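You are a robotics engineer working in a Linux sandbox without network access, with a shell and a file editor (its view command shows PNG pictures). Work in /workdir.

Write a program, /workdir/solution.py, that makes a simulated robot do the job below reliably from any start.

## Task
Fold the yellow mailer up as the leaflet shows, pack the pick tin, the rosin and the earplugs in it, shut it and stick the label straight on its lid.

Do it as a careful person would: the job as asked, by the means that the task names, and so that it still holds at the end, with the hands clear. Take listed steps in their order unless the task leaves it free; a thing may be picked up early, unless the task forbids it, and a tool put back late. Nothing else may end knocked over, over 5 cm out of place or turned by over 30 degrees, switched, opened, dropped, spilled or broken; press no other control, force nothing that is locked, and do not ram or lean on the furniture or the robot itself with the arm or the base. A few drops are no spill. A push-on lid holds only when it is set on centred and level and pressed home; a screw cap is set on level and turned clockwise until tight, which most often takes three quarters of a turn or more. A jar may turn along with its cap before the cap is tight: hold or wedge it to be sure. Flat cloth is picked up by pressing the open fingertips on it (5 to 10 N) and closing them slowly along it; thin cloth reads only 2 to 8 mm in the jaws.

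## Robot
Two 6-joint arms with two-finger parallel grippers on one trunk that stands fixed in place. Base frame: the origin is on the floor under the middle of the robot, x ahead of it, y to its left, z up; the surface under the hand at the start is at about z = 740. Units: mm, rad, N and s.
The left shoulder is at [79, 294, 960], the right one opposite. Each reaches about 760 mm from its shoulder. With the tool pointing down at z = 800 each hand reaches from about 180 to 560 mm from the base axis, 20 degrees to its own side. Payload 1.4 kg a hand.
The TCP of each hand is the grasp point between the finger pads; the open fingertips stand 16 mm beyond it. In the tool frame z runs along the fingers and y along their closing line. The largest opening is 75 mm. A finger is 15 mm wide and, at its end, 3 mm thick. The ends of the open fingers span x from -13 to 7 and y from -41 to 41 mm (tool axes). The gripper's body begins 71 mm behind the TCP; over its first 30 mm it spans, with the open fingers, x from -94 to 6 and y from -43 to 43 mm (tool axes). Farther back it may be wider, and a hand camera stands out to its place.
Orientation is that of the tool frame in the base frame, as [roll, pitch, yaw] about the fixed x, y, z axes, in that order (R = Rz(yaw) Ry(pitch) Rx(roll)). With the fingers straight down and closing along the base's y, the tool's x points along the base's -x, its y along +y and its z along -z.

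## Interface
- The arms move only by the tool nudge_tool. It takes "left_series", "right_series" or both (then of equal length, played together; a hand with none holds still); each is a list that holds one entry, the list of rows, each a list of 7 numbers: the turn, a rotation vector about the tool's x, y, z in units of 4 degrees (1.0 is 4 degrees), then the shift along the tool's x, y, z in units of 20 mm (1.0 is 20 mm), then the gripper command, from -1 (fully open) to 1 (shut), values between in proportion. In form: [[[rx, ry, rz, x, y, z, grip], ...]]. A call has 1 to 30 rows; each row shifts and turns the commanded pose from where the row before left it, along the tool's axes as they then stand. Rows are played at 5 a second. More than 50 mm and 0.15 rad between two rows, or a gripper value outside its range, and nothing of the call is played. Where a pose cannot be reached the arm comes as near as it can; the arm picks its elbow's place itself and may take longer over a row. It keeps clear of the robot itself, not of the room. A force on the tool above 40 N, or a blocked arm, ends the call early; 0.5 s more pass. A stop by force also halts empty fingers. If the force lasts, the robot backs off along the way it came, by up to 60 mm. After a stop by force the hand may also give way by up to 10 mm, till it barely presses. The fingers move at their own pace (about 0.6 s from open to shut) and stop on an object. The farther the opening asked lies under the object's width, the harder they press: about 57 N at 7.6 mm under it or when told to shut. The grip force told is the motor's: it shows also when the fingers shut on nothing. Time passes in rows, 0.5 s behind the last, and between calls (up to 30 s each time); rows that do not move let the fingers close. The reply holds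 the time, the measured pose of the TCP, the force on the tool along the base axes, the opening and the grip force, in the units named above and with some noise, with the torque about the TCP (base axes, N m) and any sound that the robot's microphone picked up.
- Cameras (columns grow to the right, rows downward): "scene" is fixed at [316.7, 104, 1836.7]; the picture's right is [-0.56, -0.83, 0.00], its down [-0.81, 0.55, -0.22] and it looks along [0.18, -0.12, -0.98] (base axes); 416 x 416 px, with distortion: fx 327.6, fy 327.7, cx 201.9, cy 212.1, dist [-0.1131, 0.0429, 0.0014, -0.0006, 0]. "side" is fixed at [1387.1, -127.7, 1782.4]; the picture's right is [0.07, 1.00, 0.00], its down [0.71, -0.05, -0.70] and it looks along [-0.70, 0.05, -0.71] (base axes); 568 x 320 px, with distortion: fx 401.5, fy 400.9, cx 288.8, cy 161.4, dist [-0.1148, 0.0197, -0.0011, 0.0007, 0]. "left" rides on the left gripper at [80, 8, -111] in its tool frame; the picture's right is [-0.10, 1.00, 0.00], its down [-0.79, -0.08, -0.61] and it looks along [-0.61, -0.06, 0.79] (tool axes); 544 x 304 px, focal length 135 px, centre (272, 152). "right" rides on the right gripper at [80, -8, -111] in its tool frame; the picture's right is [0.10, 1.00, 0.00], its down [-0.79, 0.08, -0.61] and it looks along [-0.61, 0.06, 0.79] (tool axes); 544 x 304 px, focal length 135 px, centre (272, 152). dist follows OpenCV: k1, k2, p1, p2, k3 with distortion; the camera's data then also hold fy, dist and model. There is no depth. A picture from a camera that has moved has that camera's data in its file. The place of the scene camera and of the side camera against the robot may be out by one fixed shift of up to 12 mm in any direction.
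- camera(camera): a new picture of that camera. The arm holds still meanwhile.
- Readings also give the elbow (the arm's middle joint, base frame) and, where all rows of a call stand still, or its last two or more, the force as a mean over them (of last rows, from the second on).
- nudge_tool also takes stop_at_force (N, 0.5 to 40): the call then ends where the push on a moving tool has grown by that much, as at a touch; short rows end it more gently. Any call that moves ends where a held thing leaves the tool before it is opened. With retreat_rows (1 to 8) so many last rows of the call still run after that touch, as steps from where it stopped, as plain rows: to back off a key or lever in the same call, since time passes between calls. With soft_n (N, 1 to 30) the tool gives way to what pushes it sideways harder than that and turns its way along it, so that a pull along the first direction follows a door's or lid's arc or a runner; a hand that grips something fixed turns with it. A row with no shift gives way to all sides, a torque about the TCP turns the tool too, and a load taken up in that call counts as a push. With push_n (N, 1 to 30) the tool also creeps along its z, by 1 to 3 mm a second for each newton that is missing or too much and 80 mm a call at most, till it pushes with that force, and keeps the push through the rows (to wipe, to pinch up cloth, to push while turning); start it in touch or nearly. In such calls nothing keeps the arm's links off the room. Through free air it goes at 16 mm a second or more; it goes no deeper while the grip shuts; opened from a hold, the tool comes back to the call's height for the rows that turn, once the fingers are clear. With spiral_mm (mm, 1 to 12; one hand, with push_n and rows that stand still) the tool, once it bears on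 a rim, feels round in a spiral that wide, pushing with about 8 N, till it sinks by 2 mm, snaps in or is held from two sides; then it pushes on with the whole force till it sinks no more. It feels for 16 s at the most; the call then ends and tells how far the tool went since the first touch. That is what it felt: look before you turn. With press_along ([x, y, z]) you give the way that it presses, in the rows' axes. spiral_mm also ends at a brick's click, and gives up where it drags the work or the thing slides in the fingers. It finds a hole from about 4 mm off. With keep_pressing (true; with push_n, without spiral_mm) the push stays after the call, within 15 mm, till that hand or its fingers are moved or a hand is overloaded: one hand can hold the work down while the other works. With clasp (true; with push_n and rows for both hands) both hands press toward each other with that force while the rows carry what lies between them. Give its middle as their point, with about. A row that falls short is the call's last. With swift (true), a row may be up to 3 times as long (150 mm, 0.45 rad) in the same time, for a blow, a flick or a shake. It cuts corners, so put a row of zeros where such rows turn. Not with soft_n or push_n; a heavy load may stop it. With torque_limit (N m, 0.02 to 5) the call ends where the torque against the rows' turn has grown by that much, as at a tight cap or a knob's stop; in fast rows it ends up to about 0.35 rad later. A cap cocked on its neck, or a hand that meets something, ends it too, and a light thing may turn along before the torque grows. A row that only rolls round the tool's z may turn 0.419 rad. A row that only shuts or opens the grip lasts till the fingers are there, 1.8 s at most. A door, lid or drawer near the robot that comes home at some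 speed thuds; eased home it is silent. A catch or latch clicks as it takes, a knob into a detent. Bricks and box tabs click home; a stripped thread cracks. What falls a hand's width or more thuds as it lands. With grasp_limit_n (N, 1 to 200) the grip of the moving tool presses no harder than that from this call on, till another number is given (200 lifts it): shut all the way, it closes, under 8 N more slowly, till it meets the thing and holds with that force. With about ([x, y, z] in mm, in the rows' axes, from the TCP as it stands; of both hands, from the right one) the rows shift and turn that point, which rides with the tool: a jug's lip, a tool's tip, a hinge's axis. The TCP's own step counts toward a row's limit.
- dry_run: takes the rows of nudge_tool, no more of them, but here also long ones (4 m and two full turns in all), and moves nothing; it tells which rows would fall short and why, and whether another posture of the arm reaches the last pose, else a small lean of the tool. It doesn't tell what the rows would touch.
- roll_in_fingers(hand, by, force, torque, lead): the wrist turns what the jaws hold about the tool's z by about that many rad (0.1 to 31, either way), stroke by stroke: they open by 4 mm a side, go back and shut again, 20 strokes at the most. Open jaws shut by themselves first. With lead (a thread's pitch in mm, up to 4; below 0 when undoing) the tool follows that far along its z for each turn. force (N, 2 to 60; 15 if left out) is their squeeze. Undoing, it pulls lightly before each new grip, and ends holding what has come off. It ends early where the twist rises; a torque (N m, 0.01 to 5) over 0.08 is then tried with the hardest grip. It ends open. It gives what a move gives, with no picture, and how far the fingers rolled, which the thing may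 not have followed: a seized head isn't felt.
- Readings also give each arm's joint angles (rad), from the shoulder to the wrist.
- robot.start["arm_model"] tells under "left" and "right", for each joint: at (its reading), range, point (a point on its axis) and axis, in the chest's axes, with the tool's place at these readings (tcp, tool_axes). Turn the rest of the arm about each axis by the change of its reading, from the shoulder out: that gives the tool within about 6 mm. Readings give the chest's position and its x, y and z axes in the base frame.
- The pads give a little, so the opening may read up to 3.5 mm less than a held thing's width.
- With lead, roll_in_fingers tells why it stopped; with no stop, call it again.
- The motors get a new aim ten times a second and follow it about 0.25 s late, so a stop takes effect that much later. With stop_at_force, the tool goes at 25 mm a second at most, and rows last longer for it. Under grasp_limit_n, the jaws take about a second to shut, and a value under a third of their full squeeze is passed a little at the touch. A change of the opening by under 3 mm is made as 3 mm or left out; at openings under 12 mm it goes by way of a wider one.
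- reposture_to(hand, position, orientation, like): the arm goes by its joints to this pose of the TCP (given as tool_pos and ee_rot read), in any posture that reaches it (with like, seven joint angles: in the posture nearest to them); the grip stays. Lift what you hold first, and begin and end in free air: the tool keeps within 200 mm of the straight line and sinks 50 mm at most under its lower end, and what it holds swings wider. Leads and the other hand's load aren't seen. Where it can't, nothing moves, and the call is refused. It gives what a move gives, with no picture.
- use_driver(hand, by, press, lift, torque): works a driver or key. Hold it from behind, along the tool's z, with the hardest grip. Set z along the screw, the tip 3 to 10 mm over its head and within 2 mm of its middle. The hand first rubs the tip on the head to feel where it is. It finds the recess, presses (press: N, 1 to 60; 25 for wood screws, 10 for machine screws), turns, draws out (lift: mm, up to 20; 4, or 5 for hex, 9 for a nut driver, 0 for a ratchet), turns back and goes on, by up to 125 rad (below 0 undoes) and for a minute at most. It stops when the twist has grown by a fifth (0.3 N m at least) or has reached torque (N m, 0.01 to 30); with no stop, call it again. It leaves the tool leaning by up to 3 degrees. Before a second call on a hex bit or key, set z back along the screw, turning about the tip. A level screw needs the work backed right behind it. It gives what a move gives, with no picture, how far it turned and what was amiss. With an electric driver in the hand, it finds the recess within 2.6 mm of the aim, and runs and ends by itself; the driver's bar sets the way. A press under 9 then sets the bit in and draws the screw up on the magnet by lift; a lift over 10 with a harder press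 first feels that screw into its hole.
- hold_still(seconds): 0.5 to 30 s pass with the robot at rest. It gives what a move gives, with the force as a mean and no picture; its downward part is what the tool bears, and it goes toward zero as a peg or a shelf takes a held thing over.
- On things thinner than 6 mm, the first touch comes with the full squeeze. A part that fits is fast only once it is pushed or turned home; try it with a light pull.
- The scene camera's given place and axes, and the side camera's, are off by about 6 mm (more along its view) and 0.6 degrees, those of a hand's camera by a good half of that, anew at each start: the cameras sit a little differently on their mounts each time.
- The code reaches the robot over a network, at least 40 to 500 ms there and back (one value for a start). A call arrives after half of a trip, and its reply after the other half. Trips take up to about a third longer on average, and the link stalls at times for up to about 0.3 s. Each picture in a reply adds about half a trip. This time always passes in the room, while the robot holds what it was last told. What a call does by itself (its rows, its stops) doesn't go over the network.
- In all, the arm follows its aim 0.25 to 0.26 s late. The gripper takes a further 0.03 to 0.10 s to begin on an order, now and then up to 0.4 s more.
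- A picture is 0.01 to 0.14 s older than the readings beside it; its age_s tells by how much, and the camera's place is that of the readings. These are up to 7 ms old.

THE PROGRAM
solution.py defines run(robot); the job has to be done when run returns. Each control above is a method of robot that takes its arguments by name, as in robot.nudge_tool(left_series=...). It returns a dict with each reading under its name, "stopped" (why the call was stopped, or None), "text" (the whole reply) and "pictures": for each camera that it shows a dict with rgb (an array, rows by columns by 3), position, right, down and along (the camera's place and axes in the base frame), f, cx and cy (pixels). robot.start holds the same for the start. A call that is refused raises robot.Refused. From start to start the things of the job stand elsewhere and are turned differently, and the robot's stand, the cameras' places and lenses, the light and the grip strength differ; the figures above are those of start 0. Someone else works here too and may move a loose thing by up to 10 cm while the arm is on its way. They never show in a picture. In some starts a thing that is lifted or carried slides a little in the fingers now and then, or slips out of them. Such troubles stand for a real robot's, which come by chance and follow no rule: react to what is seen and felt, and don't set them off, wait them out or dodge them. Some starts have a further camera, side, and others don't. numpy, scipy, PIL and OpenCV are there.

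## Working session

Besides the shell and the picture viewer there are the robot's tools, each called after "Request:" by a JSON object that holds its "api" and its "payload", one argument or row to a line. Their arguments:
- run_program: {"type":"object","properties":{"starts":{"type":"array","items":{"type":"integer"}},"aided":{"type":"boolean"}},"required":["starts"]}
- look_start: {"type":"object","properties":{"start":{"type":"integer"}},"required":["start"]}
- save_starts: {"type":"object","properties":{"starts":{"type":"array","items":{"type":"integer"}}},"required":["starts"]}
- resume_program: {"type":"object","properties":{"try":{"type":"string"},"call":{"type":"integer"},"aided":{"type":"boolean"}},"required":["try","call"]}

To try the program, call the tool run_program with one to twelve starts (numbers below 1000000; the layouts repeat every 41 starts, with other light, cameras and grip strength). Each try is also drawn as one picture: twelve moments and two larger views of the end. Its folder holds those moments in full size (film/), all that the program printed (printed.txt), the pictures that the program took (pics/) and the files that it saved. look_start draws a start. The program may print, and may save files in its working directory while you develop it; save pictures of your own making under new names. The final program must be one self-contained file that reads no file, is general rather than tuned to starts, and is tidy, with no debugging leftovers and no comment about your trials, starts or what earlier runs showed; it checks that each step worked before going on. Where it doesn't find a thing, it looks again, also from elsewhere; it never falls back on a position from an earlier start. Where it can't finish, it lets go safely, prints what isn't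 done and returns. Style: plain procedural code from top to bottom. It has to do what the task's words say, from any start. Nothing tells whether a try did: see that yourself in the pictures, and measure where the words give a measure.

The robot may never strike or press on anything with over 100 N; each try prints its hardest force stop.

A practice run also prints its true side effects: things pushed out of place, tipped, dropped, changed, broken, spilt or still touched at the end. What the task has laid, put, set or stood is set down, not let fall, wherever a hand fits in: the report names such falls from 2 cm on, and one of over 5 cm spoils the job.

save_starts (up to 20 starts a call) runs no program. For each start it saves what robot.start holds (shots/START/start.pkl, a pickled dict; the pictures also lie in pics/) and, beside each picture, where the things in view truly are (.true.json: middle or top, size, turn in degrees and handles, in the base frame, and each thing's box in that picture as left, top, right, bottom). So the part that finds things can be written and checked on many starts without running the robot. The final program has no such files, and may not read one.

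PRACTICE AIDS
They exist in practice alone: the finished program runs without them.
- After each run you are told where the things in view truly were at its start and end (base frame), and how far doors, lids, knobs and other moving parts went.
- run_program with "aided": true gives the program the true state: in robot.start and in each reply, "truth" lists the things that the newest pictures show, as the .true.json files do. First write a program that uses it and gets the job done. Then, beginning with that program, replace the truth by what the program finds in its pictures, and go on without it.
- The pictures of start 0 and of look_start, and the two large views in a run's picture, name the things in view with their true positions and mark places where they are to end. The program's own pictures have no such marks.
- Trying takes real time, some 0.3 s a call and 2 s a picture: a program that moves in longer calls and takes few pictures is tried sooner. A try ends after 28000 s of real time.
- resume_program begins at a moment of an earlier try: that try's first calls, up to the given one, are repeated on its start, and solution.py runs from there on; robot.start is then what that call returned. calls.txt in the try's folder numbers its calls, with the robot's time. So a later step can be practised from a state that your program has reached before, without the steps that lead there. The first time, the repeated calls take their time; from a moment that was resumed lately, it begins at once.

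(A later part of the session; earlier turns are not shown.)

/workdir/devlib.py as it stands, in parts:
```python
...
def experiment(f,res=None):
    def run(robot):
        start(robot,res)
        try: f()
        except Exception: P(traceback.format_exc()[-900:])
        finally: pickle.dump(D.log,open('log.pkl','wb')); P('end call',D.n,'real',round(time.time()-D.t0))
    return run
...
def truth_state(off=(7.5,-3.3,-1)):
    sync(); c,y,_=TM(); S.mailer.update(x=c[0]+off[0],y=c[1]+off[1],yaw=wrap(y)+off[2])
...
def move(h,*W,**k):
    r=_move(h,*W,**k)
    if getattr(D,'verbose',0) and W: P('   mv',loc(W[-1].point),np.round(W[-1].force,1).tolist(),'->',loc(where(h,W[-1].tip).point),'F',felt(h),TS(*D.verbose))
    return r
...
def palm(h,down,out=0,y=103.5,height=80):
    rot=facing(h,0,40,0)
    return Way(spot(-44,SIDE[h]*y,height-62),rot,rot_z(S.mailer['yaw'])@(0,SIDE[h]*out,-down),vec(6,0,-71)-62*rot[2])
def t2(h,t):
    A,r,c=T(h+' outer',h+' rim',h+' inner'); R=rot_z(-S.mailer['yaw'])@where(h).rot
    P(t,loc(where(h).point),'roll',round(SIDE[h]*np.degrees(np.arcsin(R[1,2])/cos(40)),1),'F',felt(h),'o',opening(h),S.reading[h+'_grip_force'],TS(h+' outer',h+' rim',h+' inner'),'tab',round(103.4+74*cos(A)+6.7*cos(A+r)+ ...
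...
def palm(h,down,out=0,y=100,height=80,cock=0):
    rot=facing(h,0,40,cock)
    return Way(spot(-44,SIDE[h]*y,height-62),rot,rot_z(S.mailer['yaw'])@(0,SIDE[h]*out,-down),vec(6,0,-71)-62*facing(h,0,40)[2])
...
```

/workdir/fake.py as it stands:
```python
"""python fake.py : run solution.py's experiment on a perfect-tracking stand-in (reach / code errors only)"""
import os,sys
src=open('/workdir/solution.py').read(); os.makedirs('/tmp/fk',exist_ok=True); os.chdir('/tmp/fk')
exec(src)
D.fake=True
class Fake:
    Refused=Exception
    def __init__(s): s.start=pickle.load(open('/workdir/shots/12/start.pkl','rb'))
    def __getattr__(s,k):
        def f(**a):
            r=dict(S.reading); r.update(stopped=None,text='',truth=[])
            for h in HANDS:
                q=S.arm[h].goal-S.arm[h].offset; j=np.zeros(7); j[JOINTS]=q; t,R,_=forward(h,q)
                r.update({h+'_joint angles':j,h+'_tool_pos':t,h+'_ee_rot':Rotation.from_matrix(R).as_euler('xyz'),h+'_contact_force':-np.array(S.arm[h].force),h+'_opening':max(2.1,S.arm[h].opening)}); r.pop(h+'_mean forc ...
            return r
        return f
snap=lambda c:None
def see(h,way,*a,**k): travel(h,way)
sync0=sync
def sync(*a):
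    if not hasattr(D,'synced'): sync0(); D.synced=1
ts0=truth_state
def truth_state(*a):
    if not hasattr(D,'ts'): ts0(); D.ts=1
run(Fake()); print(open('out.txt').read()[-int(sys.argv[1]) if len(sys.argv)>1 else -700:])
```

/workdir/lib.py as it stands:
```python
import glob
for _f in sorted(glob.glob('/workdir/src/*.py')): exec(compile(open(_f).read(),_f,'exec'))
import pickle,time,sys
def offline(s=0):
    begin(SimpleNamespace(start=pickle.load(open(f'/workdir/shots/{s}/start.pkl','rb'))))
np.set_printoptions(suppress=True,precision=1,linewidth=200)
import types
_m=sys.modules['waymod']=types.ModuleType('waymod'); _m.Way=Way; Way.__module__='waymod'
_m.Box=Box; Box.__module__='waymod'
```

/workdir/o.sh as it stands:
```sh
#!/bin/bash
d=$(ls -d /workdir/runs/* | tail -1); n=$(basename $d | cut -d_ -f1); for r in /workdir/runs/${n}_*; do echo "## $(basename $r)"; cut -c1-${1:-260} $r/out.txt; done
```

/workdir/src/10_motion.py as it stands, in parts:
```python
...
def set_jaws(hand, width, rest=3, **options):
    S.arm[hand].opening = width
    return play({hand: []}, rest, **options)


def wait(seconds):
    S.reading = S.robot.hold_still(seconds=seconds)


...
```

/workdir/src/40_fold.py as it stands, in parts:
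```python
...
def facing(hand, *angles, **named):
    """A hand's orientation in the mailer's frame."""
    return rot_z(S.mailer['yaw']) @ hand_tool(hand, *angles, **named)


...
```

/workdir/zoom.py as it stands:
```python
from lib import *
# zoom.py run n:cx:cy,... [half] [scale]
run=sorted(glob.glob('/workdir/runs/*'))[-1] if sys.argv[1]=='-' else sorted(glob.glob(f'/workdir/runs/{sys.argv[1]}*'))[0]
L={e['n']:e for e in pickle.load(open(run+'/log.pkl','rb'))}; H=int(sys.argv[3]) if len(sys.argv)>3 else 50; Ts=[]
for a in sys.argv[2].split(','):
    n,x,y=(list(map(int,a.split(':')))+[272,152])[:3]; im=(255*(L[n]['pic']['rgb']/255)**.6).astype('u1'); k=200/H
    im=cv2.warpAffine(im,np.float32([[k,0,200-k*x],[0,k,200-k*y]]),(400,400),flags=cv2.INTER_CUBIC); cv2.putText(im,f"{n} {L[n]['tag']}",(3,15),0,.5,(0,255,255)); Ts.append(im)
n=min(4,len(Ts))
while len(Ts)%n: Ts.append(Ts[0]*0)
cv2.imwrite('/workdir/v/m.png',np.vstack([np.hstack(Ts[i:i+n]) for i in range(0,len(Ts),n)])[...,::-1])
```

View /workdir/v/m.png

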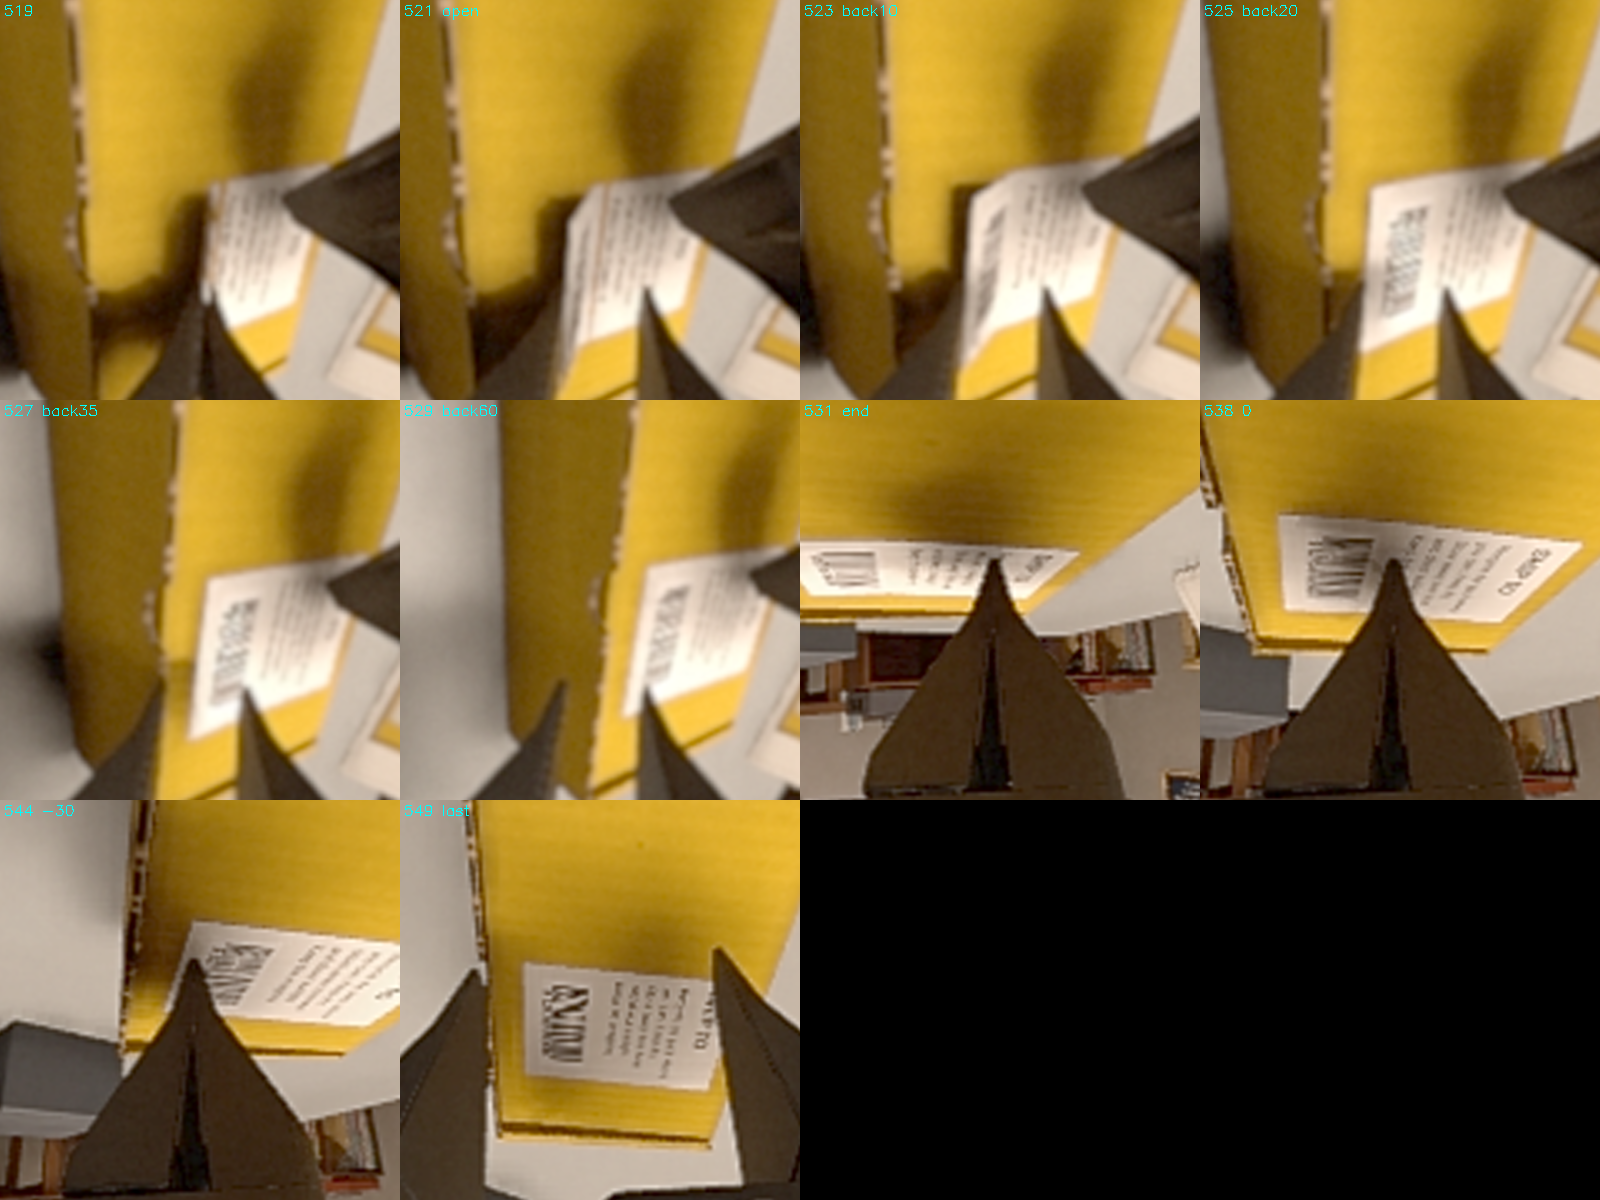

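```bash
cd /workdir
cat > solution.py <<'E'
exec(open('/workdir/devlib.py').read())
def exp():
    h='left'; snap('side'); truth_state(); c0=S.clicks
    move(h,palm(h,0,0,100,84),palm(h,8),jaws=24,step=5,rest=2); set_jaws(h,0,rest=3); t2(h,'hard')
    move(h,palm(h,16),jaws=14,step=4,rest=1); t2(h,'14')
    move(h,palm(h,26),jaws=40,step=4,rest=2); t2(h,'40')
    for c in (6,12,18):
        move(h,palm(h,26,0,100+c*.9,cock=c-3),palm(h,26,0,100+c*1.1,cock=c),step=4,rest=2); t2(h,f'cock{c}')
    wait(10); t2(h,'held')
    move(h,palm(h,4,0,100+18,cock=18),palm(h,4),step=4,rest=2); t2(h,'light')
    for j in (24,14,0):
        set_jaws(h,j,rest=3); t2(h,j)
    set_jaws(h,14,rest=3); t2(h,14)
    move(h,palm(h,18),step=4,rest=2); t2(h,'press')
run=experiment(exp,('055','rolledleft'))
E
python fake.py 200
```

```text
0.0, 18.7] roll 0.0 F [-0.0, -0.0, 4.0] o 14 3.5 90.3? 26.1? 128.0? tab 67.6 13.9
press [15.2, 100.0, 18.7] roll 0.0 F [-0.0, -0.0, 18.0] o 14 3.5 90.3? 26.1? 128.0? tab 67.6 13.9
end call 320 real 0
```

Request:
{"api": "resume_program", "payload": {
  "try": "055_start12",
  "call": 306,
  "aided": true
}}

```text
start 12: the program ran to its end; ended at 697 s after 16 calls; force stops 0; side effects: merch mailer is still touched; merch mailer left inner is still touched; merch mailer left roll is still touched; picture: runs/076_start12/film.png
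truly, at the start (base frame, mm): yellow mailer middle [334.0, 1.0, 741.0], turned -89.0 degrees; pick tin middle [260.0, 361.0, 748.0], turned -108.0 degrees; yellow mailer inside top [338.0, 1.0, 743.0], turned -89.0 degrees; rosin middle [469.0, 374.0, 748.0], turned -80.0 degrees; earplugs middle [374.0, 350.0, 748.0], turned -97.0 degrees; label middle [342.0, -362.0, 815.0], turned -102.0 degrees; yellow mailer left inner wall middle [330.0, 221.0, 741.0], turned to 0.0 degrees (shut 90.0, open 0.0); yellow mailer left wall top middle [330.0, 181.0, 741.0], turned to 0.0 degrees (shut 90.0, open 0.0); yellow mailer front wall middle [238.0, -1.0, 741.0], turned to 0.0 degrees (shut 90.0, open 0.0); yellow mailer right front ear middle [241.0, -128.0, 741.0], turned to -0.0 degrees (shut 90.0, open 0.0); yellow mailer left outer wall middle [331.0, 141.0, 741.0], turned to -0.0 degrees (shut 90.0, open 0.0); yellow mailer right outer wall middle [336.0, -140.0, 741.0], turned to -0.0 degrees (shut 90.0, open 0.0); yellow mailer left back ear middle [426.0, 129.0, 741.0], turned to 0.0 degrees (shut 90.0, open 0.0); yellow mailer right wall top middle [337.0, -180.0, 741.0], turned to 0.0 degrees (shut 90.0, open 0.0); yellow mailer back wall middle [430.0, 2.0, 741.0], turned to -0.0 degrees (shut 90.0, open 0.0); yellow mailer left front ear middle [237.0, 125.0, 741.0], turned to -0.0 degrees (shut 90.0, open 0.0)
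truly, at the end (base frame, mm): yellow mailer middle [411.0, 0.0, 741.0], turned -93.0 degrees; pick tin middle [260.0, 361.0, 748.0], turned -108.0 degrees; yellow mailer inside top [415.0, 0.0, 743.0], turned -93.0 degrees; rosin middle [469.0, 374.0, 748.0], turned -80.0 degrees; earplugs middle [374.0, 350.0, 748.0], turned -97.0 degrees; label middle [340.0, -365.0, 815.0], turned -100.0 degrees; yellow mailer left outer wall middle [417.0, 103.0, 779.0], turned to 89.8 degrees (shut 90.0, open 0.0); yellow mailer left inner wall middle [417.0, 95.0, 781.0], turned to 107.3 degrees (shut 90.0, open 0.0); yellow mailer left back ear middle [454.0, 98.0, 780.0], turned to 89.5 degrees (shut 90.0, open 0.0); yellow mailer left front ear middle [381.0, 102.0, 780.0], turned to 89.5 degrees (shut 90.0, open 0.0); yellow mailer left wall top middle [417.0, 100.0, 817.0], turned to 69.5 degrees (shut 90.0, open 0.0); yellow mailer right front ear middle [369.0, -98.0, 780.0], turned to 90.0 degrees (shut 90.0, open 0.0); yellow mailer front wall middle [349.0, 4.0, 778.0], turned to 84.5 degrees (shut 90.0, open 0.0); yellow mailer right back ear middle [442.0, -104.0, 780.0], turned to 85.8 degrees (shut 90.0, open 0.0); yellow mailer back wall middle [474.0, -4.0, 778.0], turned to 83.6 degrees (shut 90.0, open 0.0); yellow mailer right outer wall middle [403.0, -140.0, 742.0], turned to 0.0 degrees (shut 90.0, open 0.0)
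truly, parts that move: yellow mailer left inner wall turns from 90 (shut) to 0 (open) degrees: 0 at the start, -0.1 to 128.2 on the way, 107.3 at the end; yellow mailer left wall top turns from 90 (shut) to 0 (open) degrees: 0 at the start, 0 to 86.9 on the way, 69.5 at the end; yellow mailer front wall turns from 90 (shut) to 0 (open) degrees: 0 at the start, 0 to 142.5 on the way, 84.5 at the end; yellow mailer right front ear turns from 90 (shut) to 0 (open) degrees: -0 at the start, -23.1 to 151.2 on the way, 90 at the end; yellow mailer left outer wall turns from 90 (shut) to 0 (open) degrees: -0 at the start, -0.1 to 90.4 on the way, 89.8 at the end; yellow mailer right outer wall turns from 90 (shut) to 0 (open) degrees: -0 at the start, -0 to 1.9 on the way, 0 at the end; yellow mailer left back ear turns from 90 (shut) to 0 (open) degrees: 0 at the start, -13.6 to 142.2 on the way, 89.5 at the end; yellow mailer right wall top turns from 90 (shut) to 0 (open) degrees: 0 at the start, 0 to 0.2 on the way, -0 at the end
```

```bash
cd /workdir; ./o.sh 200
```

```text
## 076_start12
  ! 308 stopped in row 4 (left hand): the held thing left the tool; the commanded pose is now the measured one []
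hard [23.6, 100.7, 23.2] roll -0.2 F [2.1, -1.9, 7.4] o 8.2 57.2 90.4 55.6 123.8 tab 97.1 4.2
14 [22.4, 100.1, 22.1] roll -0.9 F [-0.6, -1.1, 17.7] o 14.3 1.0 90.2 54.5 119.4 tab 90.0 4.8
40 [16.8, 92.6, 16.1] roll -2.1 F [-0.7, -3.9, 24.8] o 39.9 0.0 88.5 56.7 94.5 tab 62.0 14.5
cock6 [18.3, 94.2, 17.7] roll 2.6 F [-0.9, -1.3, 23.5] o 40.1 0.0 88.8 72.9 83.2 tab 66.8 9.7
cock12 [18.4, 98.1, 16.7] roll 7.8 F [-1.5, -1.0, 24.7] o 40.6 1.3 89.0 74.2 87.1 tab 73.0 6.8
cock18 [19.7, 102.5, 17.1] roll 13.0 F [-1.4, -0.3, 25.7] o 40.8 2.8 89.1 75.7 90.8 tab 79.4 4.6
held [19.5, 102.1, 16.1] roll 13.1 F [-1.4, -0.9, 24.9] o 40.7 2.5 89.1 86.9 79.5 tab 79.1 3.3
light [16.9, 96.3, 20.9] roll -0.7 F [1.6, -2.2, 1.9] o 40.1 0.1 88.7 72.9 87.2 tab 71.6 7.7
24 [15.9, 98.5, 20.0] roll -0.8 F [1.9, -1.7, 1.9] o 24.4 0.6 90.1 76.5 93.3 tab 83.6 3.2
14 [15.8, 97.8, 20.3] roll -1.1 F [1.0, -0.1, 3.6] o 15.8 8.2 90.3 71.6 101.4 tab 87.9 3.1
0 [15.4, 101.2, 20.6] roll -0.5 F [2.0, -2.2, 2.2] o 8.5 56.8 90.0 68.7 111.3 tab 97.2 2.9
14 [15.2, 100.7, 20.6] roll -0.6 F [1.8, -1.1, 1.7] o 14.6 0.8 89.8 69.0 107.7 tab 92.8 3.1
press [14.6, 102.6, 19.8] roll -0.3 F [0.5, -0.1, 15.0] o 14.5 0.1 89.8 69.5 107.3 tab 92.9 3.0
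end call 322 real 1028
```

```bash
cd /workdir && ls
```

```text
__pycache__
a.txt
b.txt
cal1.pkl
cal1.py
cal2.py
cal3.py
cam.py
chk.py
dev.py
devlib.py
fake.py
fit0.py
geo.py
hv.py
kin.py
lag.py
lib.py
mont.py
o.sh
ov.py
pics
reach.py
runs
shots
show.py
sim.py
solution.py
src
start0
t.py
top.py
truth.py
v
zoom.py
```

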